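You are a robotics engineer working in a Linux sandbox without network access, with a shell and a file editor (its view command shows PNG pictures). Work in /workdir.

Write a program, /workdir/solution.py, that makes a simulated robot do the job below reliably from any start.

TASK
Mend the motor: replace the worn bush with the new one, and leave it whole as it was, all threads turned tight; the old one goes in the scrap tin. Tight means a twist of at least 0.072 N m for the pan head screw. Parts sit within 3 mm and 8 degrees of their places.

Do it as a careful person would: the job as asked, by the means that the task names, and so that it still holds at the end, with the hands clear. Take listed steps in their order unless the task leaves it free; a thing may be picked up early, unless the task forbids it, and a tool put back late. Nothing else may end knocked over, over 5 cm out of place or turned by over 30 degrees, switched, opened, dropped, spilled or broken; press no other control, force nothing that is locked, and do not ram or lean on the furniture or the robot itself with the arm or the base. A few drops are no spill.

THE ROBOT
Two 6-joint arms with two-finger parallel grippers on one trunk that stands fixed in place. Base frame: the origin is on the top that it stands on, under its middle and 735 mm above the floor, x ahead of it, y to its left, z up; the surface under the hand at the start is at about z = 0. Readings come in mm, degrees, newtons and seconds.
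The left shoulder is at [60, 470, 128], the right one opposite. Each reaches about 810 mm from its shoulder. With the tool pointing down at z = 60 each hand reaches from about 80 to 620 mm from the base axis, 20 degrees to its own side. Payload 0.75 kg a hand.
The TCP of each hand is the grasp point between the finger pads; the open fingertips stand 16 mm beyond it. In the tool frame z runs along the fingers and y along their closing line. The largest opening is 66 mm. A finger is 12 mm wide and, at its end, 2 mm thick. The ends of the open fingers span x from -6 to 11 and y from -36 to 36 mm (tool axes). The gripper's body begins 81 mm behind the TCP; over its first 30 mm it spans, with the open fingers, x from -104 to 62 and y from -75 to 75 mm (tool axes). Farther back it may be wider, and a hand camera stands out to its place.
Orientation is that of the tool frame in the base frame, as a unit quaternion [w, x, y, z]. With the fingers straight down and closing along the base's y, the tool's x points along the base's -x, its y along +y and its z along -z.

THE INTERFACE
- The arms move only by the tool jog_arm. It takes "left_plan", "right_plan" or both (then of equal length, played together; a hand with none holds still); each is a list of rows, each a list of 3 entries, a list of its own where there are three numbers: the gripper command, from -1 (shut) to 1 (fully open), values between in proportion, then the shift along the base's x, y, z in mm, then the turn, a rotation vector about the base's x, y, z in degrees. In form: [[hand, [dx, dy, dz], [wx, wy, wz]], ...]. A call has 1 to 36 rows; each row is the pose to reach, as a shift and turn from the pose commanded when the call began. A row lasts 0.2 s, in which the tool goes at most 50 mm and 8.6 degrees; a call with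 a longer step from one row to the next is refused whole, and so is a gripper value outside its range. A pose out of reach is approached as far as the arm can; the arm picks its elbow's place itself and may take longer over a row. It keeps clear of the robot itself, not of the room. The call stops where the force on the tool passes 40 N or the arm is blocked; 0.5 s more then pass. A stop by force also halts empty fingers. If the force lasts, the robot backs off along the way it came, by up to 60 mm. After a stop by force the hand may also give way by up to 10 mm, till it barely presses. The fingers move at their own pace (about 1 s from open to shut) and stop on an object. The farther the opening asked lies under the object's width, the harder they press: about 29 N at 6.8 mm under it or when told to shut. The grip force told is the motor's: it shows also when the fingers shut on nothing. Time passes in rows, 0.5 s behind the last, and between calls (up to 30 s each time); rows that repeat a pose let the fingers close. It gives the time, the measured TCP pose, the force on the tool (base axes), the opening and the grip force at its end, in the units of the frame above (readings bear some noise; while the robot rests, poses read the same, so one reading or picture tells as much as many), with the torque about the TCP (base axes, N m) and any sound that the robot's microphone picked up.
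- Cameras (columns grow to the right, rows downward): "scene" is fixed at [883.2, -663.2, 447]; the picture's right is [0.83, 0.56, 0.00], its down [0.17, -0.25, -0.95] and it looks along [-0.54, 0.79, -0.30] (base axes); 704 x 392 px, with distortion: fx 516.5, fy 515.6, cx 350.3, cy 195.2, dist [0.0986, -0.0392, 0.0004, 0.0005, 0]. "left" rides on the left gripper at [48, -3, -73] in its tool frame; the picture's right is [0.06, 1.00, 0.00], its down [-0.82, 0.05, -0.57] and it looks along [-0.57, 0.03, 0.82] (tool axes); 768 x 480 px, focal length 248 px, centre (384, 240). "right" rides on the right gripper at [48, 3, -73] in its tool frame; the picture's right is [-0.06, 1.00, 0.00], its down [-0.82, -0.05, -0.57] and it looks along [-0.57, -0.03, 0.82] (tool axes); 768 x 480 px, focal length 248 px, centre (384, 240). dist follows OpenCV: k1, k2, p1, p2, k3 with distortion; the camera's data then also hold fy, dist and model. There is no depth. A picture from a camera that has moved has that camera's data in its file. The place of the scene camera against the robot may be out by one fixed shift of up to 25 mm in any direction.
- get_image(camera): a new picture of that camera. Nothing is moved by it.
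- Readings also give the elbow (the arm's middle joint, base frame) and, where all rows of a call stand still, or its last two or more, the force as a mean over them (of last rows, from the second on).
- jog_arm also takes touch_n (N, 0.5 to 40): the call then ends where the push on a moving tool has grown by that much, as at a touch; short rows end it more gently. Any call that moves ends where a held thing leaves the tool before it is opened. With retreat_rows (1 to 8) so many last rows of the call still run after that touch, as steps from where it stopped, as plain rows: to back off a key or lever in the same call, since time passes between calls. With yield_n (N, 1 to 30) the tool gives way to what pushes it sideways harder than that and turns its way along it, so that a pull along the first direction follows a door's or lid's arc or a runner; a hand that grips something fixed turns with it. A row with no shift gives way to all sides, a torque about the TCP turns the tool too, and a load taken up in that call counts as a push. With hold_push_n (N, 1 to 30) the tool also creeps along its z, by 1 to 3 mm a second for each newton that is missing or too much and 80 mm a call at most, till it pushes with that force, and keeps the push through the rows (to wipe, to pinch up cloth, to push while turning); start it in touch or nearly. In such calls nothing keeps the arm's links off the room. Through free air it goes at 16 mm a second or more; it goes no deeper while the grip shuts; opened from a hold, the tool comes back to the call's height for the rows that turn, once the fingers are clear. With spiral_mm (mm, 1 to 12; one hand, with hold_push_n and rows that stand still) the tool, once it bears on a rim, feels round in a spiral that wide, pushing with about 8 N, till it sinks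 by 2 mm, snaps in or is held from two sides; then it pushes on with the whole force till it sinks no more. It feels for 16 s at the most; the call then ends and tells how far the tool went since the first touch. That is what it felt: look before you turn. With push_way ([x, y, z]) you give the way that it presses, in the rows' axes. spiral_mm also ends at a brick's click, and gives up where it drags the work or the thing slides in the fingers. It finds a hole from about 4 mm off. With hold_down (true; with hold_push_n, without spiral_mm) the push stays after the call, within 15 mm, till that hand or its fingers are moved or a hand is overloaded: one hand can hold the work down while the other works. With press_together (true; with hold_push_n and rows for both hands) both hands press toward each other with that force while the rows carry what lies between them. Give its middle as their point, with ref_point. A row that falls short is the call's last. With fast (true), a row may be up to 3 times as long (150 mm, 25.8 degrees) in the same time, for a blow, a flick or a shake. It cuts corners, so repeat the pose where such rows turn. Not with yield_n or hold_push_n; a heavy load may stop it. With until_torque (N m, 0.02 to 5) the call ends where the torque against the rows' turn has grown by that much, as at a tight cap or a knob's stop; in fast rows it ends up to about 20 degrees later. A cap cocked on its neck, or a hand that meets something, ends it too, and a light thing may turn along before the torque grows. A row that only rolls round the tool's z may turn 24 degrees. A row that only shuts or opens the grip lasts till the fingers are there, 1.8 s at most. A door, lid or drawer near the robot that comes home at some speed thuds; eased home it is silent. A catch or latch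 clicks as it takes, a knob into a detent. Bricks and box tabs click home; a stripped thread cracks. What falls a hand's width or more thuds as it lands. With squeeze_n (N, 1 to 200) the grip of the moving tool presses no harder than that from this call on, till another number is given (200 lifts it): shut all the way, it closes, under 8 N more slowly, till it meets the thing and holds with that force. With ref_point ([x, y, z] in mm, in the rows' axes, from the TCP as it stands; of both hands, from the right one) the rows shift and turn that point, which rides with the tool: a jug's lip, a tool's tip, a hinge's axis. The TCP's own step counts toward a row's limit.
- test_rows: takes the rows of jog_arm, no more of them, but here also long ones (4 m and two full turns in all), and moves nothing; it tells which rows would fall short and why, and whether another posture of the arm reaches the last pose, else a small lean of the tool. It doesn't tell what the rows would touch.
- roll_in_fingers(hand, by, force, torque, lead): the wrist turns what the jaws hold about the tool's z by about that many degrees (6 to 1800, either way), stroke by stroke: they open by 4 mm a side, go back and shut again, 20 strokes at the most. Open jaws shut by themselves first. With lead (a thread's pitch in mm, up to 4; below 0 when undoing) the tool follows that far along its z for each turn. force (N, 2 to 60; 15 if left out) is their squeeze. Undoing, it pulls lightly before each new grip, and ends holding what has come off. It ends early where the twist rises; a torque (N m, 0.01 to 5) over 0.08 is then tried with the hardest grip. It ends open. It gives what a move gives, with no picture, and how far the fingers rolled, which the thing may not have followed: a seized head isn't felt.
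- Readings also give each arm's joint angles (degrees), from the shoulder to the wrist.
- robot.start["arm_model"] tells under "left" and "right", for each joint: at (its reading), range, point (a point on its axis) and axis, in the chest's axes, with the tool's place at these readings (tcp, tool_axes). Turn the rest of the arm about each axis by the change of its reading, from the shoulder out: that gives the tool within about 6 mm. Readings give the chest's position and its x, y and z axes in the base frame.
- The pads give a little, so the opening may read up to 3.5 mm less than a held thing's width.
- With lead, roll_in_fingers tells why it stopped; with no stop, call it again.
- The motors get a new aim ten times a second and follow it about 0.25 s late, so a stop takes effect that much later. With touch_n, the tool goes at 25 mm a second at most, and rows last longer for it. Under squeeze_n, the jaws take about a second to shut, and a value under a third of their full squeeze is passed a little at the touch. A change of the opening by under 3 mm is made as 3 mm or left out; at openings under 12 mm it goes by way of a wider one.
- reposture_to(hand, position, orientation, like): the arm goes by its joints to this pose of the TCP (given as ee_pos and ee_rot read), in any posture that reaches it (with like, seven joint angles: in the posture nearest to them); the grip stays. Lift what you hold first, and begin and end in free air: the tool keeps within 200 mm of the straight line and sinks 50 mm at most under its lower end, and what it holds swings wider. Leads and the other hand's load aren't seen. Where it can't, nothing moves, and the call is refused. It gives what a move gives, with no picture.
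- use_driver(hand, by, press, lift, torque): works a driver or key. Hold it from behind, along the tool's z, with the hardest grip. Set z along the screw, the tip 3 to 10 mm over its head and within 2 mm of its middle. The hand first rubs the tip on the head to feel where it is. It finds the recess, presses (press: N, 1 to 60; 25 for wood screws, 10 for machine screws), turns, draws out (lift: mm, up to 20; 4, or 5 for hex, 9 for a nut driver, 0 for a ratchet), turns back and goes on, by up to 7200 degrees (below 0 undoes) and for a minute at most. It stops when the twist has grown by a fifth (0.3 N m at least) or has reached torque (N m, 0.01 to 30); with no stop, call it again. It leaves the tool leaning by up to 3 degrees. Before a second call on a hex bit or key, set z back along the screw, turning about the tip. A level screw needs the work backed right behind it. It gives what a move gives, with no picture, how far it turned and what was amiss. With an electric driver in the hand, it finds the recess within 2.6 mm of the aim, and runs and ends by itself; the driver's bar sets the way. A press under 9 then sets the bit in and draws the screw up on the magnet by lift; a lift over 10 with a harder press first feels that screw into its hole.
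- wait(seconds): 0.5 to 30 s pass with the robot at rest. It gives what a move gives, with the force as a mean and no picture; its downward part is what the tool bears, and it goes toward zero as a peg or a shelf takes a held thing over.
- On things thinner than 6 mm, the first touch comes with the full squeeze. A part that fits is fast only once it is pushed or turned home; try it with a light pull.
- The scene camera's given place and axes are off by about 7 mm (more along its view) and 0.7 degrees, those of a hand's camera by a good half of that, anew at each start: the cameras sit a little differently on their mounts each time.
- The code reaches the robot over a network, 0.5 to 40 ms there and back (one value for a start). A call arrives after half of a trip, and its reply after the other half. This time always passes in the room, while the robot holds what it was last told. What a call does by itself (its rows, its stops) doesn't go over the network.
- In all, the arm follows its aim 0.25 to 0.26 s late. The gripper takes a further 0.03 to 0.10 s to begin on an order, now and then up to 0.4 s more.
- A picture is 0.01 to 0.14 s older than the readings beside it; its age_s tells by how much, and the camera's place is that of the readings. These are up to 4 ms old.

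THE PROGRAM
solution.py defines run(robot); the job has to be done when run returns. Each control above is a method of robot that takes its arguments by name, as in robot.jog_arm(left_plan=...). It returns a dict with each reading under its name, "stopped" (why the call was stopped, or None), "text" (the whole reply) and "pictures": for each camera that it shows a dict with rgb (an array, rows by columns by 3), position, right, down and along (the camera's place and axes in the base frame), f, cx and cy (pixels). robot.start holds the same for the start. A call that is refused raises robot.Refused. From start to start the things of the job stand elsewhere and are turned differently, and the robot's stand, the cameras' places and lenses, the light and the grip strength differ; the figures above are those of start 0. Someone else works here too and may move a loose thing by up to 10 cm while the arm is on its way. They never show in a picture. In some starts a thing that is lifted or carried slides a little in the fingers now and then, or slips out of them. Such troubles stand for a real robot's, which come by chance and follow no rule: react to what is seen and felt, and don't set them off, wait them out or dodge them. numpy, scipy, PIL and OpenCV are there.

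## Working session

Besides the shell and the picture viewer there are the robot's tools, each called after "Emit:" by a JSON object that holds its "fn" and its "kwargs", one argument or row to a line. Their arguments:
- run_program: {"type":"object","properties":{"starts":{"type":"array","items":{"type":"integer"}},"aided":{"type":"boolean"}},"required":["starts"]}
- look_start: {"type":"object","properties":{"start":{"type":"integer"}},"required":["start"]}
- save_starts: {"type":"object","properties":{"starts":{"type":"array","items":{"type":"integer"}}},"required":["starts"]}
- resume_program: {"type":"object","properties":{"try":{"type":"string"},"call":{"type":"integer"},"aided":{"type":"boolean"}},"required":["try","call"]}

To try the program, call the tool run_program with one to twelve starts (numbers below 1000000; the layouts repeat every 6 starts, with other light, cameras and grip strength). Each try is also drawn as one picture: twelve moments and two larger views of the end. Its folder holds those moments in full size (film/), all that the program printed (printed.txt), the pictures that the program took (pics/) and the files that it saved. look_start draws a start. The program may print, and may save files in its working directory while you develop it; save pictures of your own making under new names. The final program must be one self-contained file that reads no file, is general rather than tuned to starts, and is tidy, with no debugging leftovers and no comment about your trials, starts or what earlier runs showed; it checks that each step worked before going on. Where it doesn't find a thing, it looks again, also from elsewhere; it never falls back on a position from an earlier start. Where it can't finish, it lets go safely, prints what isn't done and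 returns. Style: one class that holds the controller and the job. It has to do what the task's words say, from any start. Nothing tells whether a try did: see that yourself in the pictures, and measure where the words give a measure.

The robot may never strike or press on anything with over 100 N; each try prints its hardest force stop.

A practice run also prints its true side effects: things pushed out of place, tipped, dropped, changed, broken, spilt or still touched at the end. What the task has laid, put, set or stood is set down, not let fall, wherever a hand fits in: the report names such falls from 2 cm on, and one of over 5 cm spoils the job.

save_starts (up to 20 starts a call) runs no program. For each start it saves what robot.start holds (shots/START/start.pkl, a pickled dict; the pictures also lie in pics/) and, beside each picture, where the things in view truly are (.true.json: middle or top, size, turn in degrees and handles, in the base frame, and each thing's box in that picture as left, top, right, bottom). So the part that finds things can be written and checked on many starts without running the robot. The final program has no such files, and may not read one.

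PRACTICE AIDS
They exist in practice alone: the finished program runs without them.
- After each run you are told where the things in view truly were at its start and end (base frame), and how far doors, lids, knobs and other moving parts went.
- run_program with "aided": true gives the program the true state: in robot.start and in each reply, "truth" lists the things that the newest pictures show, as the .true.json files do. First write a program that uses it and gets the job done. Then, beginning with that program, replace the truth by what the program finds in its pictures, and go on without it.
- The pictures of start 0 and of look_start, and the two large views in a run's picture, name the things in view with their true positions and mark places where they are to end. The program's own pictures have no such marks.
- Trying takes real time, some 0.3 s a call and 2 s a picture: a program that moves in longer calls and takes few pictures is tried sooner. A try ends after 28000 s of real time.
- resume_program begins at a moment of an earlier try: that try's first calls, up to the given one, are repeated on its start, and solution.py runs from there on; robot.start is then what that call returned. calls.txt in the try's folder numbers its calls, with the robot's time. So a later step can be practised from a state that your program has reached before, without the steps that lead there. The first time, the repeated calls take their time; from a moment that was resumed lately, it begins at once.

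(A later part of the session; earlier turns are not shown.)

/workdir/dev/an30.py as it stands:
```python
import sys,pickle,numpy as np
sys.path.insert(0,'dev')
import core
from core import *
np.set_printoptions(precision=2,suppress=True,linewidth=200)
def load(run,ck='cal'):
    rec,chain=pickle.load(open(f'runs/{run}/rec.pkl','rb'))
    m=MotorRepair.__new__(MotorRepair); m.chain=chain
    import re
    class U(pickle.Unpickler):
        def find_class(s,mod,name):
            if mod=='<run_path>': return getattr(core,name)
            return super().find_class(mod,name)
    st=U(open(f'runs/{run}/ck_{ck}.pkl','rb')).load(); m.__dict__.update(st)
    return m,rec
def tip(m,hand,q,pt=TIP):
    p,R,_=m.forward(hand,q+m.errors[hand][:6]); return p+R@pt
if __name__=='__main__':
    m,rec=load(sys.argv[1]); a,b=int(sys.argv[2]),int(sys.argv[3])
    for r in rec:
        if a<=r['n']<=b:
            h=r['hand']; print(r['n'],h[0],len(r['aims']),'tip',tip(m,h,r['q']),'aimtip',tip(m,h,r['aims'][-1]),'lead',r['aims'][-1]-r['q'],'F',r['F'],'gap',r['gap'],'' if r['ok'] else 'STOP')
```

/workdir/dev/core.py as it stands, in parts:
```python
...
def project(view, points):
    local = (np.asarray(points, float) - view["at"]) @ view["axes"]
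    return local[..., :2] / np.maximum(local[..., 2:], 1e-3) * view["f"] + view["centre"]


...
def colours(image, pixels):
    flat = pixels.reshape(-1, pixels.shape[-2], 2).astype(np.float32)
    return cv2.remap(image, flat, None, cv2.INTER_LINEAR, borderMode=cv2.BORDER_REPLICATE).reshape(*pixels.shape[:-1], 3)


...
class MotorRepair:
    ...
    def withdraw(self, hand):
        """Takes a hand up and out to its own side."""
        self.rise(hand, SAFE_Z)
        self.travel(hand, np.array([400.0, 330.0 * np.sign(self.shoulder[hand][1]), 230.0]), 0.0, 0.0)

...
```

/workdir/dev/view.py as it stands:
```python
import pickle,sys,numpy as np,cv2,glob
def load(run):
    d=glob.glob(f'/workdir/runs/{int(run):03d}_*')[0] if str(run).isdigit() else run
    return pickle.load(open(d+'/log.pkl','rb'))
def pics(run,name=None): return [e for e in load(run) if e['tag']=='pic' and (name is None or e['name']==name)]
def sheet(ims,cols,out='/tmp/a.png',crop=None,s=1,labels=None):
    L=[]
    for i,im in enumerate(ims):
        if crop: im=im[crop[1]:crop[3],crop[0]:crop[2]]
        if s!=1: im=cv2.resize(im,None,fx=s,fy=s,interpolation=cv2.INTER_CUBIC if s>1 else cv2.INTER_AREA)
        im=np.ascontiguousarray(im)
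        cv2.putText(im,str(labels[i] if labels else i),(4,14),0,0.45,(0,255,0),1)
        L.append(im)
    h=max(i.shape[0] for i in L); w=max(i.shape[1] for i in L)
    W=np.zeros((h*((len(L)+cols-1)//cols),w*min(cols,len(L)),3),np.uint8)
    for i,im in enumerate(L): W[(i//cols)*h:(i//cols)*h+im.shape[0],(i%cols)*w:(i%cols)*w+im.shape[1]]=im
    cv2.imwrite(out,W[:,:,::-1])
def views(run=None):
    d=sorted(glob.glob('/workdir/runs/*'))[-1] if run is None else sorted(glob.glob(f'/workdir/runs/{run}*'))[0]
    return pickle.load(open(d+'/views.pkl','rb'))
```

View /tmp/a.png

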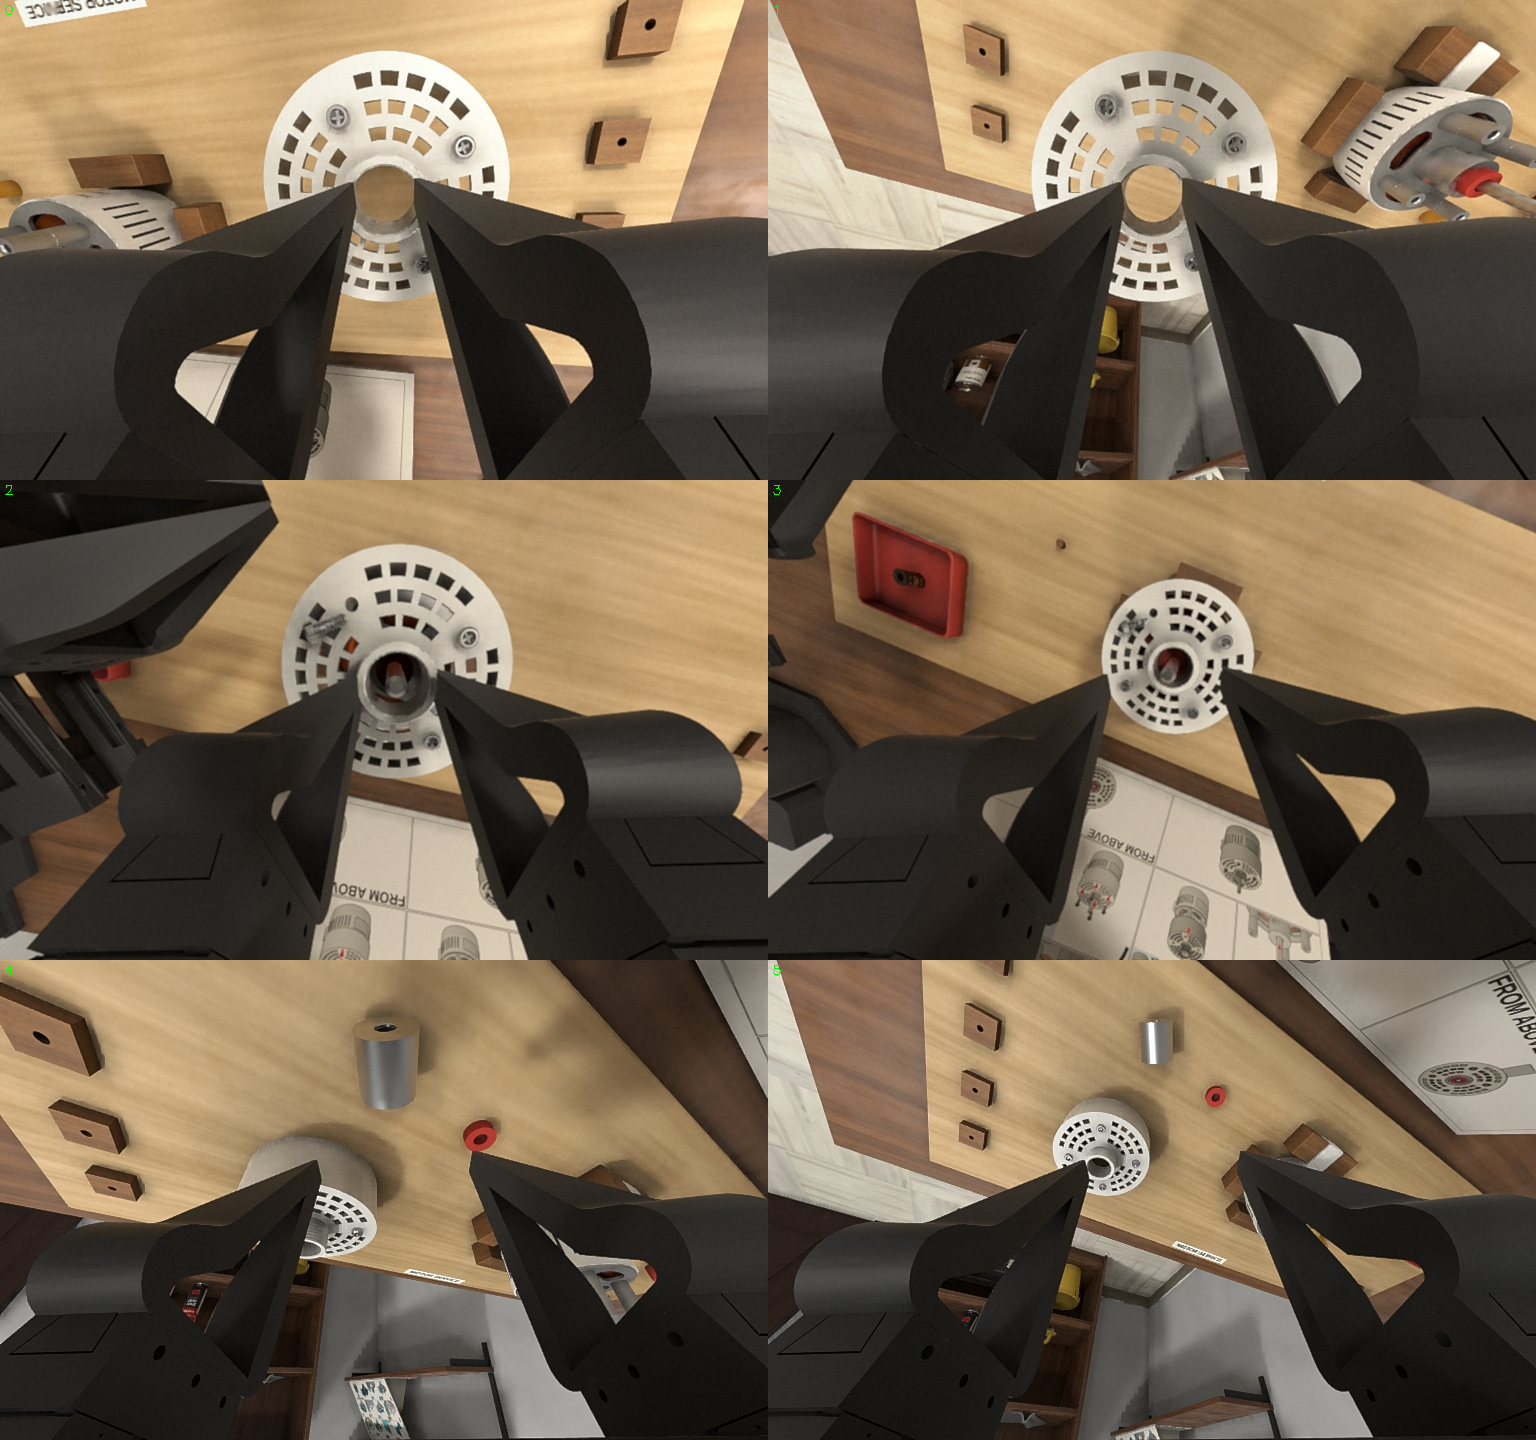

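```bash
cd /workdir
python3 - <<'E'
import sys; sys.path.insert(0,'dev')
from view import *
V=views('059_start115')
last=None
for v in V:
    T=[(t['centre'],t['tilt']) for t in v['truth'] if 'head' in t['name'] and 'centre' in t]
    C=[(t['centre'],t['tilt']) for t in v['truth'] if 'end cap' in t['name'] and 'centre' in t]
    if 440<v['n']<830 and T and (T,C)!=last: print(v['id'],v['n'],v['hand'],C,T); last=(T,C)
E
grep -v "] view" runs/059_start115/log.txt | awk '/CHECKPOINT on3/{f=1} f' | head -20 | cut -c1-150; grep -A14 Traceback runs/059_start119/log.txt | grep -A1 "line" | grep -v "^--" | cut -c1-150 | tail -8
```

```text
24 473 right [([428.0, -50.0, 104.0], 0)] [([403.0, -24.0, 115.0], 0), ([404.0, -75.0, 115.0], 0), ([454.0, -74.0, 115.0], 0), ([454.0, -23.0, 115.0], 0)]
25 481 right [([428.0, -49.0, 104.0], 0)] [([403.0, -24.0, 115.0], 0), ([404.0, -75.0, 115.0], 0), ([454.0, -74.0, 115.0], 0), ([453.0, -23.0, 115.0], 0)]
26 490 right [([425.0, -48.0, 109.0], 3)] [([394.0, -26.0, 119.0], 39), ([401.0, -77.0, 120.0], 40), ([452.0, -71.0, 121.0], 19), ([433.0, -13.0, 124.0], 82)]
27 496 right [([425.0, -48.0, 109.0], 3)] [([395.0, -25.0, 115.0], 2), ([401.0, -76.0, 119.0], 43), ([452.0, -70.0, 120.0], 36), ([435.0, -13.0, 125.0], 81)]
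28 507 right [([470.0, -278.0, 42.0], 0)] [([451.0, -246.0, 48.0], 0), ([439.0, -295.0, 48.0], 0), ([486.0, -309.0, 48.0], 0), ([494.0, -250.0, 56.0], 80)]
69 823 left [([430.0, -48.0, 200.0], 0)] [([402.0, -23.0, 207.0], 0), ([405.0, -72.0, 207.0], 0), ([454.0, -73.0, 207.0], 0), ([444.0, -14.0, 215.0], 80)]
71 828 right [([428.0, -49.0, 126.0], 1)] [([401.0, -24.0, 133.0], 1), ([403.0, -74.0, 132.0], 1), ([452.0, -75.0, 132.0], 1), ([443.0, -16.0, 141.0], 79)]
[794 1333s] CHECKPOINT on3 call 794
[794 1333s] TRUTH [('new bush', [429.0, -49.0, 90.0], 0), ('elt ring', [429.0, -49.0, 104.0], 0), (' slinger', [429.0, -49.0, 114.0], 0), ('retainer',
[799 1341s] posts 4 [ 0.16  0.24 -0.18] [-0.   -0.19 -0.04  0.01  0.15 -0.12 -0.1   0.31]
[808 1350s] settled 1 [ 1.86 -0.52  1.41 -0.32 -0.51  0.47]
[809 1351s] settled 0 [ 0.55  0.17 -0.15  0.01 -0.12  0.14]
[812 1353s] cap in hand [-0.09 -0.09  0.12] [ 0.12 -0.43 -0.22] 28
[813 1355s] brought cap's boss [-1.47 -0.23  0.19]
[814 1358s] brought cap's boss [ 0.8   1.   -1.38]
[821 1369s] settled 4 [-0.34 -0.9   0.97 -0.96 -0.73 -0.33]
[825 1371s] cap in hand [ 0.02  0.01 -0.04] [-0.49  0.08 -0.12] 21
[828 1375s] cap in hand [-0.03  0.01 -0.02] [ 0.05 -0.03 -0.01] 22
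[828 1375s] heads [[-0.4, 0.5], [-0.2, -0.4], [-1.0, 0.6], [-0.7, -1.7]] [0.96 0.96 0.76 0.18]
[828 1375s] pattern [-0.5   0.35 -0.53] [0.4  0.55 0.59 0.  ]
[829 1377s] settled 1 [ 0.06 -0.19 -1.93 -0.02 -0.    0.42]
[831 1378s] heights [ 6.75  3.5  10.75  6.75] [17.94 17.92 17.92 17.93] 1.25
[831 1378s] TRUE ([([429.0, -49.0, 122.0], 0)], [(128.0, 0), (137.0, 79), (128.0, 0), (128.0, 0)])
[831 1378s] tap 0.5 [-0.05  0.01  7.33] -0.43 0.02
[832 1379s] tap 1.0 [-0.44 -0.43  7.  ] -0.48 0.23
[833 1380s] tap 1.0 [-1.41 -0.78  6.49] -0.5 0.61
[834 1381s] tap 1.5 [0.35 1.27 7.36] -0.12 0.23
  File "solution.py", line 1502, in <lambda>
    s=D2(robot,RESUME); s.guarded(lambda: go(s))
  File "solution.py", line 1498, in go
    name=NAMES[s.step]; _,f,*a=steps[s.step]; f(*a); s.step+=1; s.checkpoint(name)
  File "solution.py", line 1315, in put_cap_on
    self.withdraw(helper)
  File "solution.py", line 397, in withdraw
    self.rise(hand, SAFE_Z)
```

```bash
cd /workdir && grep -v "] view" runs/059_start115/log.txt | awk '/CHECKPOINT u135/{f=1} f; /CHECKPOINT capoff/{exit}' | cut -c1-150; python3 dev/an30.py 059_start115 478 486 | cut -c1-170; for d in runs/059_*; do echo ${d#runs/059_} $(for k in UNSETTLED AGAIN LOST "GRASP MISSED" VERDICT REFUSED "not seen" "] miss" "] screw " "] working"; do echo -n "$k=$(grep -c -- "$k" $d/log.txt) "; done); done; grep -h -B1 -A1 "LOST\|GRASP" runs/059_start1{08,09,10,11,12,14,16,18,19}/log.txt | cut -c1-140
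```

```text
[466 932s] CHECKPOINT u135 call 466
[466 932s] TRUTH [(' end cap', [428.0, -50.0, 104.0], 0), ('ad screw', [402.0, -24.0, 115.0], 0), ('ad screw', [404.0, -75.0, 115.0], 0), ('ad screw',
[473 945s] cap moved [-3.2   0.61 -0.54] [ 0.06 -0.08  2.18] 41
[475 947s] settled 0 [-0.79  0.27  0.48 -0.05 -0.21 -0.19]
[478 951s] settled 2 [-0.77  0.04  0.61 -0.16  0.21 -0.01]
[481 953s] cap in hand [-0.19  0.27 -0.06] [-0.31 -0.23  0.61] 26
[482 955s] cap lift [-0.29 -0.39 14.45] [-0.1, 0.6, -3.3]
[483 958s] STOP stopped in row 9 (right hand): the held thing left the tool; the commanded pose is now the measured one
[484 958s] drawn cap's boss [ -2.03  -0.59 -34.71] 0.0
[484 958s] LOST on shaft cap's boss
[490 963s] cap moved [-3.63  1.33  5.07] [-1.27 -2.63  8.75] 34
[492 966s] settled 0 [ 1.11 -0.82  0.29 -0.31 -0.06 -0.06]
[493 967s] settled 0 [ 0.76 -0.52  0.53 -0.12 -0.04 -0.16]
[496 969s] cap in hand [-0.16  0.46  5.62] [ 0.53 -2.83 -1.22] 23
[497 971s] cap lift [-0.96 -0.85 15.57] [0.7, 0.1, -2.4]
[498 974s] drawn cap's boss [-0.21 -1.58  9.09] 28.6
[499 977s] brought cap's boss [-0.77 -1.26 -0.37]
[500 980s] brought cap's boss [-0.58  0.27 -2.06]
[507 986s] CHECKPOINT capoff call 507
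478 r 2 tip [428.32 -43.06 124.  ] aimtip [428.58 -41.04 140.15] lead [ 0.11 -1.39 -0.37 -0.03 -0.1   0.24] F [-0.4, -1.6, -0.4] gap 46.9 
479 r 1 tip [428.02 -42.42 124.09] aimtip [428.58 -41.04 140.15] lead [ 0.04 -1.35 -0.46  0.    0.08  0.14] F [-0.1, 0.1, 0.2] gap 29.1 
482 r 6 tip [427.72 -42.95 138.64] aimtip [428.93 -40.17 167.82] lead [ 0.12 -2.13 -1.33 -0.1   0.27 -0.09] F [-0.1, 0.6, -3.3] gap 29.1 
484 r 15 tip [426.22 -43.41 181.56] aimtip [427.72 -41.13 236.64] lead [  0.04   2.8  -15.29   0.04  10.57  -1.3 ] F [-2.0, -2.5, -1.9] gap 0.0 STOP
485 r 1 tip [426.8  -42.82 181.92] aimtip [426.65 -42.5  197.68] lead [ 0.01 -1.29 -0.5   0.05 -0.03  0.06] F [0.5, 1.4, 0.6] gap 46.5 
486 r 3 tip [426.72 -44.08 211.77] aimtip [428.82 -43.09 222.89] lead [-0.17 -0.19 -1.56  0.2   0.32 -0.02] F [-4.8, -5.3, -2.4] gap 46.5 
start108 UNSETTLED=0 AGAIN=0 LOST=0 GRASP MISSED=0 VERDICT=1 REFUSED=0 not seen=0 ] miss=5 ] screw =20 ] working=1
start109 UNSETTLED=1 AGAIN=0 LOST=0 GRASP MISSED=0 VERDICT=1 REFUSED=0 not seen=0 ] miss=13 ] screw =22 ] working=1
start110 UNSETTLED=0 AGAIN=0 LOST=0 GRASP MISSED=0 VERDICT=1 REFUSED=0 not seen=0 ] miss=9 ] screw =22 ] working=1
start111 UNSETTLED=1 AGAIN=0 LOST=0 GRASP MISSED=0 VERDICT=3 REFUSED=0 not seen=0 ] miss=22 ] screw =28 ] working=1
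start112 UNSETTLED=1 AGAIN=0 LOST=0 GRASP MISSED=0 VERDICT=1 REFUSED=0 not seen=0 ] miss=17 ] screw =23 ] working=1
start113 UNSETTLED=0 AGAIN=0 LOST=1 GRASP MISSED=0 VERDICT=0 REFUSED=0 not seen=0 ] miss=4 ] screw =10 ] working=0
start114 UNSETTLED=0 AGAIN=0 LOST=1 GRASP MISSED=0 VERDICT=1 REFUSED=0 not seen=0 ] miss=8 ] screw =21 ] working=1
start115 UNSETTLED=0 AGAIN=0 LOST=1 GRASP MISSED=0 VERDICT=1 REFUSED=0 not seen=0 ] miss=4 ] screw =10 ] working=1
start116 UNSETTLED=1 AGAIN=0 LOST=0 GRASP MISSED=0 VERDICT=1 REFUSED=0 not seen=0 ] miss=1 ] screw =20 ] working=1
start117 UNSETTLED=0 AGAIN=0 LOST=0 GRASP MISSED=0 VERDICT=0 REFUSED=0 not seen=0 ] miss=5 ] screw =10 ] working=0
start118 UNSETTLED=2 AGAIN=0 LOST=1 GRASP MISSED=0 VERDICT=1 REFUSED=0 not seen=0 ] miss=15 ] screw =24 ] working=2
start119 UNSETTLED=1 AGAIN=0 LOST=0 GRASP MISSED=2 VERDICT=1 REFUSED=0 not seen=0 ] miss=3 ] screw =9 ] working=1
[772 1309s] STOP stopped in row 5 (right hand): the held thing left the tool; the commanded pose is now the measured one
[774 1312s] LOST cap's boss [ 478.53 -279.75  132.5 ]
[780 1318s] view 67 right tip [430.22 -49.31 182.2 ] gap 46.5
--
[517 995s] drawn oil slinger [  2.86   3.71 -33.61] 7.9
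[517 995s] LOST on shaft oil slinger
[523 999s] view 28 right tip [429.35 -52.63 180.93] gap 34.9
--
[502 996s] settled 0 [ 0.59 -0.26  0.63  0.03 -0.18  0.13]
[503 998s] GRASP MISSED oil slinger 27.4
[509 1002s] view 28 right tip [427.4  -47.89 184.88] gap 35.4
--
[512 1006s] settled 0 [ 0.66 -0.54  0.53  0.14 -0.16  0.06]
[513 1011s] GRASP MISSED oil slinger 26.3
[519 1016s] view 29 right tip [429.18 -48.13 183.29] gap 35.3
```

```bash
cd /workdir
python3 - <<'E'
import sys,pickle; sys.path.insert(0,'dev')
from view import *
from core import *
import an30
m,rec=an30.load('059_start113','off0')
print(m.chain['right']['limits'], m.motor)
V=views('059_start113'); v=[v for v in V if v['n']==541][0]
print([t for t in v['truth'] if 'retainer' in t['name']])
# ortho mosaic of the board from the search views
xs=np.arange(250,660,1.0); ys=np.arange(-520,420,1.0)
G=np.stack(np.meshgrid(ys,xs),-1)[...,::-1]; 
ims=[]
for z,n in ((38,541),):
    v=[v for v in V if v['n']==n][0]
    P=np.concatenate([G,np.full(G.shape[:2]+(1,),z)],-1)
    im=colours(v['rgb'].astype(np.float32),project(v,P)).astype(np.uint8).copy()
    for x in range(300,660,50): cv2.line(im,(0,x-250),(30,x-250),(0,255,0)); cv2.putText(im,str(x),(0,x-252),0,.35,(0,255,0))
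    for y in range(-500,400,50): cv2.line(im,(y+520,0),(y+520,20),(0,255,0)); cv2.putText(im,str(y),(y+522,30),0,.35,(0,255,0))
    ims.append(im[:,:704])
import glob
f=sorted(glob.glob('runs/059_start113/film/*'))
ims+= [cv2.resize(cv2.imread(x)[:,:,::-1],(704,410)) for x in (f[2],f[-2],f[-1])]
sheet(ims,2)
E
```

```text
[[-175.  175.]
 [-104.   70.]
 [   2.  178.]
 [-175.  175.]
 [-105.  126.]
 [-175.  175.]] [429.68 -48.93 115.     0.93]
[{'name': 'bush retainer', 'centre': [362.0, -278.0, 27.0], 'size': [29.0, 28.0, 30.0], 'yaw': 122.0, 'tilt': 90, 'foot_top_z': [6.0, 47.0]}]
```

View /tmp/a.png

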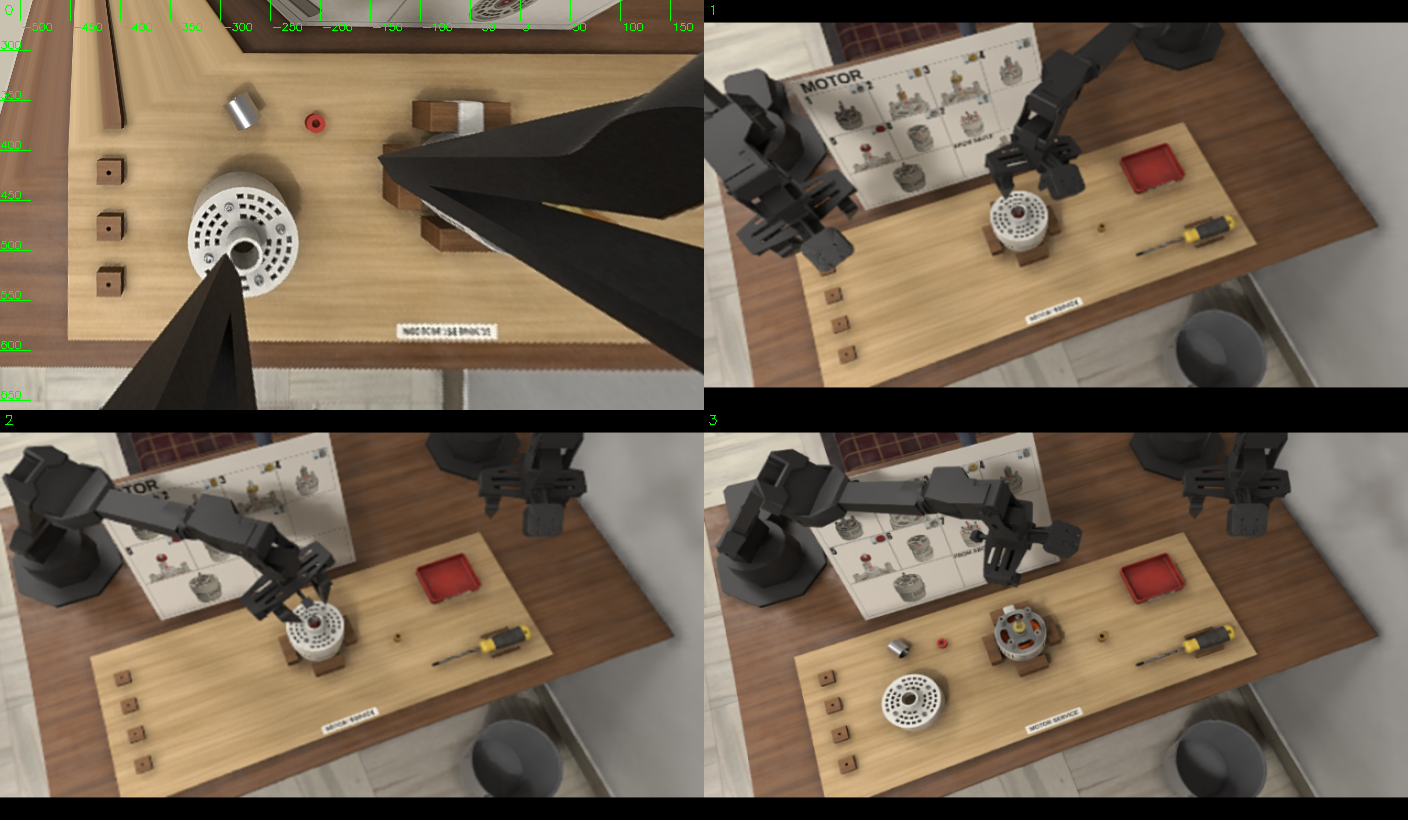

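```bash
cd /workdir && wc -l dev/core.py && sed -n 1,420p dev/core.py
```

```text
1420 dev/core.py
from collections import namedtuple

import cv2
import numpy as np
from scipy.ndimage import map_coordinates
from scipy.optimize import least_squares
from scipy.spatial.transform import Rotation

HANDS = ("left", "right")
JOINTS = [0, 1, 3, 4, 5, 6]
UP = np.array([0.0, 0.0, 1.0])
DOWN = np.diag([-1.0, 1.0, -1.0])
FULL_GAP = 66.0
TIP = np.array([0.0, 0.0, 16.0])
PAD = np.array([3.0, 0.0, 16.0])
WRIST_TO_TCP = 199.7
MAX_REACH = 596.0
CAMERA_AT = {"left": np.array([47.6, -2.8, -72.6]), "right": np.array([47.8, 2.8, -72.5])}
CAMERA_TURN = {"left": (-28.05, -26.47, 83.61), "right": (-26.9, -28.52, 90.19)}
TIP_CORNERS_X = (8.5, -1.9)
TAP_SCATTER = np.array([0.03, 0.05, 0.1, 0.09, 0.14, 0.1])
SOFTNESS = np.array([0.0, 0.016, 0.012, 0.04, 0.04, 0.0])

BOARD_Z = 12.0
LOW_Z = 75.0
SAFE_Z = 195.0
POST_Z = 111.6
CAP_Z = 115.0
SHAFT_Z = 162.0
CAP_HEIGHT = 41.0
CLEAR_Z = SHAFT_Z + 14
CAP_CLEAR_Z = SHAFT_Z + CAP_HEIGHT + 10
CAP_LEAN = 17.0
CAP_ROLL = -156.0
RING_LEAN = 18.0
SCREW_ANGLES = (225, 45, 315, 135)
SCREW_CIRCLE = 36.0
SCREW_LENGTH = 14.0
THREAD_LENGTH = 5.0
PITCH = 0.8
STROKE_LOSS = 10.0
THREAD_TURN = THREAD_LENGTH / PITCH * 360
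# A torque stop goes by what exceeds the wrist's friction: at FIRM the true twist has already passed TIGHT.
# The strokes that follow aim for TIGHT as told by the stop itself, which is close to what the fingers can hold.
FIRM = 0.05
TIGHT = 0.072
TIN_SIZE = (90.0, 110.0)
TIN_RIM_Z = 32.0
TIN_FLOOR_Z = 16.0

LOOKOUTS = ((410, -70), (400, -150), (350, -20), (480, -130), (420, -260), (330, -120))
SEARCH_SHIFTS = ((0, 0), (-50, 60), (-50, -60), (50, 0), (10, 120), (10, -120))
# Places of the fingertips for calibration: short of the cap, height over it, lean and roll.
CAP_VIEWS = {"right": ((10, 80, 14, 0), (10, 70, 12, 75), (25, 68, 8, 150), (0, 68, 17, 160), (10, 70, 20, 75),
                       (10, 70, 14, -60), (-10, 70, 30, 0), (110, 70, 25, 0), (25, 68, 8, -20)),
             "left": ((20, 80, 14, 0), (20, 70, 12, 75), (50, 68, 8, 150), (20, 70, 14, -60), (10, 70, 33, 0), (140, 70, 25, 0))}

# hold: height of the fingertips over the foot; opening: the gap at which they pass it, and pass between the posts;
# seat: height of the foot in the motor; lead: height of the first narrow bore over the foot;
# tint: logarithms of the wall's red/green, green/blue and brightness against the board's.
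Ring = namedtuple("Ring", "name radius bore height hold opening soft seat lead tint", defaults=[None] * 6)
SLINGER = Ring("oil slinger", 10.0, 4.5, 8.0, 3.4, 35.0, True, 110.0, 0.0, (0.65, -0.11, -0.87))
RETAINER = Ring("bush retainer", 14.4, 5.0, 30.0, 15.0, 38.0, False, 80.0, 28.0, (0.02, 0.05, -0.26))
FELT = Ring("felt ring", 11.0, 4.5, 8.0, 2.8, 36.0, True, 100.0, 0.0, (0.01, 0.2, -0.5))
WORN_BUSH = Ring("worn bush", 8.0, 4.6, 20.0, 12.0, 31.0, False, 80.0, 0.0, (0.1, 0.11, -0.85))
NEW_BUSH = Ring("new bush", 8.0, 4.4, 20.0, 12.0, 31.0, False, 80.0, 0.0, (0.2, 0.43, -0.55))
BOSS = Ring("cap's boss", 15.75, 12.5, 18.0, 10.0, 47.0)
SCREW_HEAD = Ring("screw head", 4.4, 3.0, 3.5)
TINT_SPREAD = (0.24, 0.22, 0.55)

# Where the parts are laid out, from the motor's axis. Both arms reach the bushes' place.
HAND_OVER = (-95, 95)
LAYOUT = {SLINGER: (-55, -150), RETAINER: (-45, -215), FELT: (-55, -280), WORN_BUSH: HAND_OVER}
CAP_PLACE = (50, -230)

# A thing in the fingers, in the tool's frame.
Held = namedtuple("Held", "ring foot axis")
Cap = namedtuple("Cap", "top axes")


def turn(vector):
    """Rotation matrix of a rotation vector in degrees."""
    return cv2.Rodrigues(np.radians(np.asarray(vector, float)))[0]


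def turn_of(matrix):
    """Rotation vector in degrees of a rotation matrix."""
    return Rotation.from_matrix(matrix).as_rotvec(degrees=True)


def about_z(angle):
    return turn([0, 0, angle])


def unit(vector):
    vector = np.asarray(vector, float)
    return vector / np.linalg.norm(vector, axis=-1, keepdims=True)


def polar(radius, angle, z=0.0):
    angle = np.radians(angle)
    return np.stack(np.broadcast_arrays(radius * np.cos(angle), radius * np.sin(angle), z), -1).astype(float)


def bearing(vector):
    return float(np.degrees(np.arctan2(vector[1], vector[0])))


def wrap(angle, period=360.0):
    return (angle + period / 2) % period - period / 2


def sample(image, pixels):
    return map_coordinates(image, [pixels[..., 1], pixels[..., 0]], order=1, mode="nearest")


def project(view, points):
    local = (np.asarray(points, float) - view["at"]) @ view["axes"]
    return local[..., :2] / np.maximum(local[..., 2:], 1e-3) * view["f"] + view["centre"]


def rays(view, pixels):
    flat = (np.asarray(pixels, float) - view["centre"]) / view["f"]
    return np.concatenate([flat, np.ones_like(flat[..., :1])], -1) @ view["axes"].T


def on_level(view, pixels, z):
    ray = rays(view, pixels)
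    return view["at"] + ray * (z - view["at"][2]) / np.minimum(ray[..., 2:], -1e-6)


def colours(image, pixels):
    flat = pixels.reshape(-1, pixels.shape[-2], 2).astype(np.float32)
    return cv2.remap(image, flat, None, cv2.INTER_LINEAR, borderMode=cv2.BORDER_REPLICATE).reshape(*pixels.shape[:-1], 3)


def contrast(image, pixels, steps):
    first, second = colours(image, pixels + steps), colours(image, pixels - steps)
    return np.linalg.norm(first - second, axis=-1), (first + second).mean(-1) / 2 + 25


def ring_outline(view, ring, foot, axis=UP, swell=0.0):
    """Pixels along a ring's visible edges, and the normals there. Takes many places at once."""
    foot = np.asarray(foot, float)[..., None, :]
    sight = view["at"] - foot
    near = unit(sight - (sight @ axis)[..., None] * axis)
    angle = np.radians(np.r_[0:360:15, 0:360:22.5, -60:61:15, [-87, 87] * 3])[:, None]
    radius = np.repeat([ring.radius + swell, ring.bore, ring.radius + swell], [24, 16, 15])[:, None]
    height = np.repeat([1, 0, 0.25, 0.5, 0.75], [40, 9, 2, 2, 2])[:, None] * ring.height
    outward = np.cos(angle) * near + np.sin(angle) * np.cross(axis, near)
    points = foot + radius * outward + height * axis
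    along = np.cross(axis, outward)
    along[..., -6:, :] = axis
    pixels = project(view, points)
    return pixels, unit(project(view, points + 0.1 * along) - pixels + 1e-9)[..., ::-1] * [-1, 1]


VENTS = np.concatenate([
    polar(radius, sector + (np.arange(count) - (count - 1) / 2) * pitch)
    for sector in (0, 90, 180, 270)
    for radius, pitch, count in ((24.5, 22.0, 3), (34.0, 15.4, 4), (43.5, 13.0, 5))])
# Points on the open motor, from the foot of its axis: the shaft, the posts, the body and its box.
MOTOR_OUTLINE = np.concatenate([polar(0, 0, [130, SHAFT_Z]), polar(45, np.arange(45, 360, 90), POST_Z),
                                polar(48, np.arange(0, 360, 20), 75), polar(80, [165, 180, 195], 60)])


class Unfinished(Exception):
    """The job cannot go on."""


class Stopped(Unfinished):
    """A move through free air ended early."""


class MotorRepair:
    def __init__(self, robot):
        self.robot = robot
        self.chain, self.shoulder = {}, {}
        chest = np.array(robot.start["chest position"], float)
        for hand in HANDS:
            model = robot.start["arm_model"][hand]
            left, _, right = np.linalg.svd(np.array(model["tool_axes"]).T)
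            self.chain[hand] = dict(
                zero=np.array(model["at"])[JOINTS], limits=np.array(model["range"])[JOINTS],
                points=np.array(model["point"])[JOINTS] + chest, axes=unit(np.array(model["axis"])[JOINTS]),
                tcp=np.array(model["tcp"]) + chest, tool=left @ right)
            self.shoulder[hand] = self.chain[hand]["points"][1]
        self.joints, self.reading, self.snaps = {}, None, 0
        self.note(robot.start)
        self.aim = {hand: self.joints[hand] + self.band(hand, self.joints[hand]).mean(0) for hand in HANDS}
        self.band_shift = {hand: np.zeros((2, 6)) for hand in HANDS}
        self.grip = {hand: 1.0 for hand in HANDS}
        self.errors = {hand: np.zeros(12) for hand in HANDS}
        self.motor, self.parked_cap, self.places = None, None, {}

    def log(self, *a):
        pass

    # ---------------------------------------------------------------- kinematics

    def forward(self, hand, joints):
        """TCP position, tool axes and Jacobian (mm and degrees per degree) at these joint angles."""
        chain = self.chain[hand]
        axes, shift, points, lines = np.eye(3), np.zeros(3), [], []
        for point, axis, angle in zip(chain["points"], chain["axes"], joints - chain["zero"]):
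            points.append(axes @ point + shift)
            lines.append(axes @ axis)
            axes = axes @ turn(axis * angle)
            shift = points[-1] - axes @ point
        position = axes @ chain["tcp"] + shift
        lines = np.array(lines)
        jacobian = np.vstack([np.radians(np.cross(lines, position - np.array(points))).T, lines.T])
        return position, axes @ chain["tool"], jacobian

    def inverse(self, hand, position, axes, joints):
        limits = self.chain[hand]["limits"] + [[4, -4]] * 6
        limits[2, 0] = 19.0
        weight = np.array([1, 1, 1, 3, 3, 3.0])
        for _ in range(60):
            now, now_axes, jacobian = self.forward(hand, joints)
            miss = np.r_[position - now, turn_of(axes @ now_axes.T)] * weight
            if np.linalg.norm(miss) < 0.01:
                break
            jacobian = jacobian * weight[:, None]
            step = np.linalg.solve(jacobian.T @ jacobian + 0.003 * np.eye(6), jacobian.T @ miss)
            joints = np.clip(joints + step * min(1, 10 / np.abs(step).max()), limits[:, 0], limits[:, 1])
        return joints, np.linalg.norm(miss)

    def note(self, reply):
        """Keeps a reply, and the joint angles that fit its coarse angles and its finer pose best."""
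        self.reading = reply
        self.snaps += "snap" in reply.get("text", "").partition("heard:")[2]
        for hand in HANDS:
            coarse = np.array(reply[hand + "_joint angles"], float)[JOINTS]
            position, axes, jacobian = self.forward(hand, coarse)
            read_axes = Rotation.from_quat(np.roll(reply[hand + "_ee_rot"], -1)).as_matrix()
            miss = np.r_[reply[hand + "_ee_pos"] - position, turn_of(read_axes @ axes.T)]
            weight = np.array([10, 10, 10, 15, 15, 15.0])
            self.joints[hand] = coarse + np.linalg.lstsq(
                np.vstack([jacobian * weight[:, None], 25 * np.eye(6)]), np.r_[miss * weight, np.zeros(6)], rcond=None)[0]
        return reply

    def pose(self, hand, point=TIP):
        """Where a point of the tool truly is, and the tool's true axes."""
        position, axes, _ = self.forward(hand, self.joints[hand] + self.errors[hand][:6])
        return position + axes @ point, axes

    def gap(self, hand):
        return self.reading[hand + "_finger_gap"]

    def attitude(self, hand, place, lean=0.0, roll=0.0):
        """Tool axes that lean away from the shoulder; at roll 0 the camera is on the shoulder's side."""
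        return about_z(bearing(place - self.shoulder[hand])) @ turn([0, -lean, 0]) @ DOWN @ about_z(roll)

    def least_lean(self, hand, place, reach=MAX_REACH):
        """The least lean with which the fingertips reach this place."""
        way = place - self.shoulder[hand]
        leans = np.arange(0.0, 70.0, 0.25)
        tool = polar(WRIST_TO_TCP + TIP[2], leans)
        return leans[np.argmax(np.hypot(np.linalg.norm(way[:2]) - tool[:, 1], way[2] + tool[:, 0]) <= reach)]

    # ---------------------------------------------------------------- motion

    def band(self, hand, joints):
        """How far each joint's aim leads it when it creeps down (row 0) or up (row 1) against friction."""
        position, axes, _ = self.forward(hand, joints)
        load = np.linalg.norm((position - WRIST_TO_TCP * axes[:, 2] - self.shoulder[hand])[:2]) - 400
        return np.array([[-0.25, -1.52 - 0.0058 * load, -1.05, -0.2, -0.3, -0.3],
                         [0.28, -0.32 - 0.0015 * load, 0.05, 0.2, 0.15, 0.35]])

    def send(self, hand, aims, gaps=None, **options):
        """Plays a list of joint aims, and of finger openings if given, as rows of jog_arm. Tells whether all ran."""
        plan, last = [], self.aim[hand]
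        for aim, gap in zip(aims, gaps or [None] * len(aims)):
            (before, before_axes, _), (after, after_axes, _) = self.forward(hand, last), self.forward(hand, aim)
            only_rolls = np.array_equal(aim[:5], last[:5])
            swing = np.linalg.norm(turn_of(after_axes @ before_axes.T)) / (23.5 if only_rolls else 8.2)
            count = int(max(np.linalg.norm(after - before) / 45, swing)) + 1
            plan += [(way, gap) for way in np.linspace(last, aim, count + 1)[1:]]
            last = aim
        for first in range(0, len(plan), 36):
            start, start_axes, _ = self.forward(hand, self.aim[hand])
            rows = []
            for aim, gap in plan[first:first + 36]:
                position, axes, _ = self.forward(hand, aim)
                if gap is not None:
                    self.grip[hand] = float(np.clip(2 * gap / FULL_GAP - 1, -1, 1))
                rows.append([self.grip[hand], (position - start).tolist(), turn_of(axes @ start_axes.T).tolist()])
            reply = self.note(self.robot.jog_arm(**{hand + "_plan": rows}, **options))
            self.aim[hand] = aim
            if reply["stopped"]:
                self.log("STOP", reply["stopped"])
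                self.hold_here(hand)
                return False
        return True

    def hold_here(self, hand):
        """Gives the arm an absolute aim that holds it where it stands, after the robot moved the aim by itself."""
        self.band_shift[hand][:] = 0
        self.aim[hand] = self.joints[hand] + self.band(hand, self.joints[hand]).mean(0)
        self.fix_aim(hand)

    def fix_aim(self, hand):
        position, axes, _ = self.forward(hand, self.aim[hand])
        try:
            self.note(self.robot.reposture_to(hand=hand, position=position.tolist(),
                                              orientation=np.roll(Rotation.from_matrix(axes).as_quat(), 1).tolist()))
        except self.robot.Refused as refusal:
            self.log("REFUSED", refusal)
            self.aim[hand] = self.joints[hand].copy()

    def learn_band(self, hand, before, heading):
        """Updates the friction band from how the joints followed a move through free air."""
        joints = self.joints[hand]
        lead = self.aim[hand] - joints - self.band(hand, joints)
        shift = self.band_shift[hand]
        for j in range(6):
            if heading[j]:
                side = int(heading[j] > 0)
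                if (joints[j] - before[j]) * heading[j] > 0.5:
                    shift[:, j] += 0.4 * np.clip(lead[side, j] - shift[side, j], -1, 1)

    def follow(self, hand, poses, point=TIP, free=True):
        """Carries a point of the tool through poses, with the aim leading each joint by its friction.
        A free move is one that should touch nothing."""
        offsets = self.errors[hand][:6]
        before = joints = self.joints[hand]
        lead = self.aim[hand] - joints
        anchor, heading, aims = joints.copy(), np.zeros(6), []
        for index, (place, axes) in enumerate(poses, 1):
            joints, miss = self.inverse(hand, place - axes @ point, axes, joints + offsets)
            joints = joints - offsets
            if miss > (2 if index == len(poses) else 25):
                raise Unfinished(f"a place is out of the {hand} arm's reach")
            moving = np.abs(joints - anchor) > 0.08
            heading[moving] = np.sign(joints - anchor)[moving]
            anchor[moving] = joints[moving]
            band = self.band(hand, joints) + self.band_shift[hand]
            lead = np.where(heading > 0, band[1], np.where(heading < 0, band[0], lead))
            aims.append(joints + lead)
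        done = self.send(hand, aims)
        if free and not done:
            raise Stopped(f"the {hand} arm was stopped on its way")
        if free:
            self.learn_band(hand, before, heading)

    def glide(self, hand, place, axes=None, point=TIP, step=25.0, free=True):
        """Carries a point of the tool along a straight line."""
        origin, origin_axes = self.pose(hand, point)
        swing = np.zeros(3) if axes is None else turn_of(axes @ origin_axes.T)
        count = int(max(np.linalg.norm(place - origin) / step, np.linalg.norm(swing) / 6.0)) + 1
        shares = np.arange(1, count + 1) / count
        poses = [(origin + (place - origin) * share, turn(swing * share) @ origin_axes) for share in shares]
        self.follow(hand, poses, point, free)

    def lean_and_roll(self, hand):
        place, axes = self.pose(hand)
        lean = np.degrees(np.arcsin(axes[:, 2] @ unit((place - self.shoulder[hand]) * [1, 1, 0])))
        roll = bearing(self.attitude(hand, place, lean).T @ axes[:, 0])
        return lean, roll

    def travel(self, hand, place, lean=0.0, roll=None, step=30.0, free=True):
        """Carries the fingertips along a straight line, leaning more than asked only where the reach demands."""
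        origin, origin_axes = self.pose(hand)
        first = np.array(self.lean_and_roll(hand))
        last = np.array([max(lean, self.least_lean(hand, place)), first[1] if roll is None else roll])
        rest = turn_of(origin_axes @ self.attitude(hand, origin, *first).T)
        swing = np.linalg.norm(last - first) + abs(bearing(place - self.shoulder[hand]) - bearing(origin - self.shoulder[hand]))
        count = int(max(np.linalg.norm(place - origin) / step, swing / 6.5)) + 1
        poses = []
        for share in np.arange(1, count + 1) / count:
            way, (lean, roll) = origin + (place - origin) * share, first + (last - first) * share
            poses.append((way, turn(rest * (1 - share)) @ self.attitude(hand, way, max(lean, self.least_lean(hand, way)), roll)))
        self.follow(hand, poses, free=free)

    def rise(self, hand, z, step=12.0):
        """Lifts the fingertips straight up to a height."""
        place = self.pose(hand)[0]
        if place[2] < z - 4:
            self.travel(hand, np.r_[place[:2], z], self.lean_and_roll(hand)[0], step=step, free=False)

    def must_keep_high(self, hand, place):
        """Whether the way to a place leads past the motor or over the parts that are laid out."""
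        way = np.linspace(self.pose(hand)[0], place, 20)
        return hand == "right" or np.linalg.norm(way[:, :2] - self.motor[:2], axis=1).min() < 115

    def go_over(self, hand, place, lean, roll=0.0):
        """Takes the fingertips up, across and down to a place, high enough to clear what they pass."""
        height = SAFE_Z if self.must_keep_high(hand, place) else LOW_Z
        if np.linalg.norm((place - self.pose(hand)[0])[:2]) > 20 or abs(self.lean_and_roll(hand)[1] - roll) > 20:
            self.rise(hand, height, step=25.0)
            self.travel(hand, np.r_[place[:2], max(height, place[2])], lean, roll)
        self.travel(hand, place, lean, roll)

    def withdraw(self, hand):
        """Takes a hand up and out to its own side."""
        self.rise(hand, SAFE_Z)
        self.travel(hand, np.array([400.0, 330.0 * np.sign(self.shoulder[hand][1]), 230.0]), 0.0, 0.0)

    def settle(self, hand, place, axes, point=TIP, within=0.4, height=0.8, angle=2.0, tries=14):
        """Taps the sticking joints along till a point of the tool rests at a place."""
        scale, known = 1 / np.array([within, within, height, angle, angle, angle]), self.band_shift[hand].copy()
        for attempt in range(tries + 1):
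            before = self.joints[hand]
            position, now_axes, jacobian = self.forward(hand, before + self.errors[hand][:6])
            arm = now_axes @ point
            miss = np.r_[place - position - arm, turn_of(axes @ now_axes.T)] * scale
            self.log("  settle", miss / scale)
            if max(np.linalg.norm(miss[:2]), abs(miss[2]), np.linalg.norm(miss[3:])) < 1:
                self.log("settled", attempt, miss / scale)
                return
            if attempt == tries:
                self.log("UNSETTLED", attempt, miss / scale)
                self.band_shift[hand] = known
                return
            jacobian[:3] += np.radians(np.cross(jacobian[3:].T, arm)).T
            step = self.cheapest_step(jacobian * scale[:, None], miss)
            heading = np.sign(step)
            nominal = self.band(hand, before)
            band = nominal + self.band_shift[hand]
```

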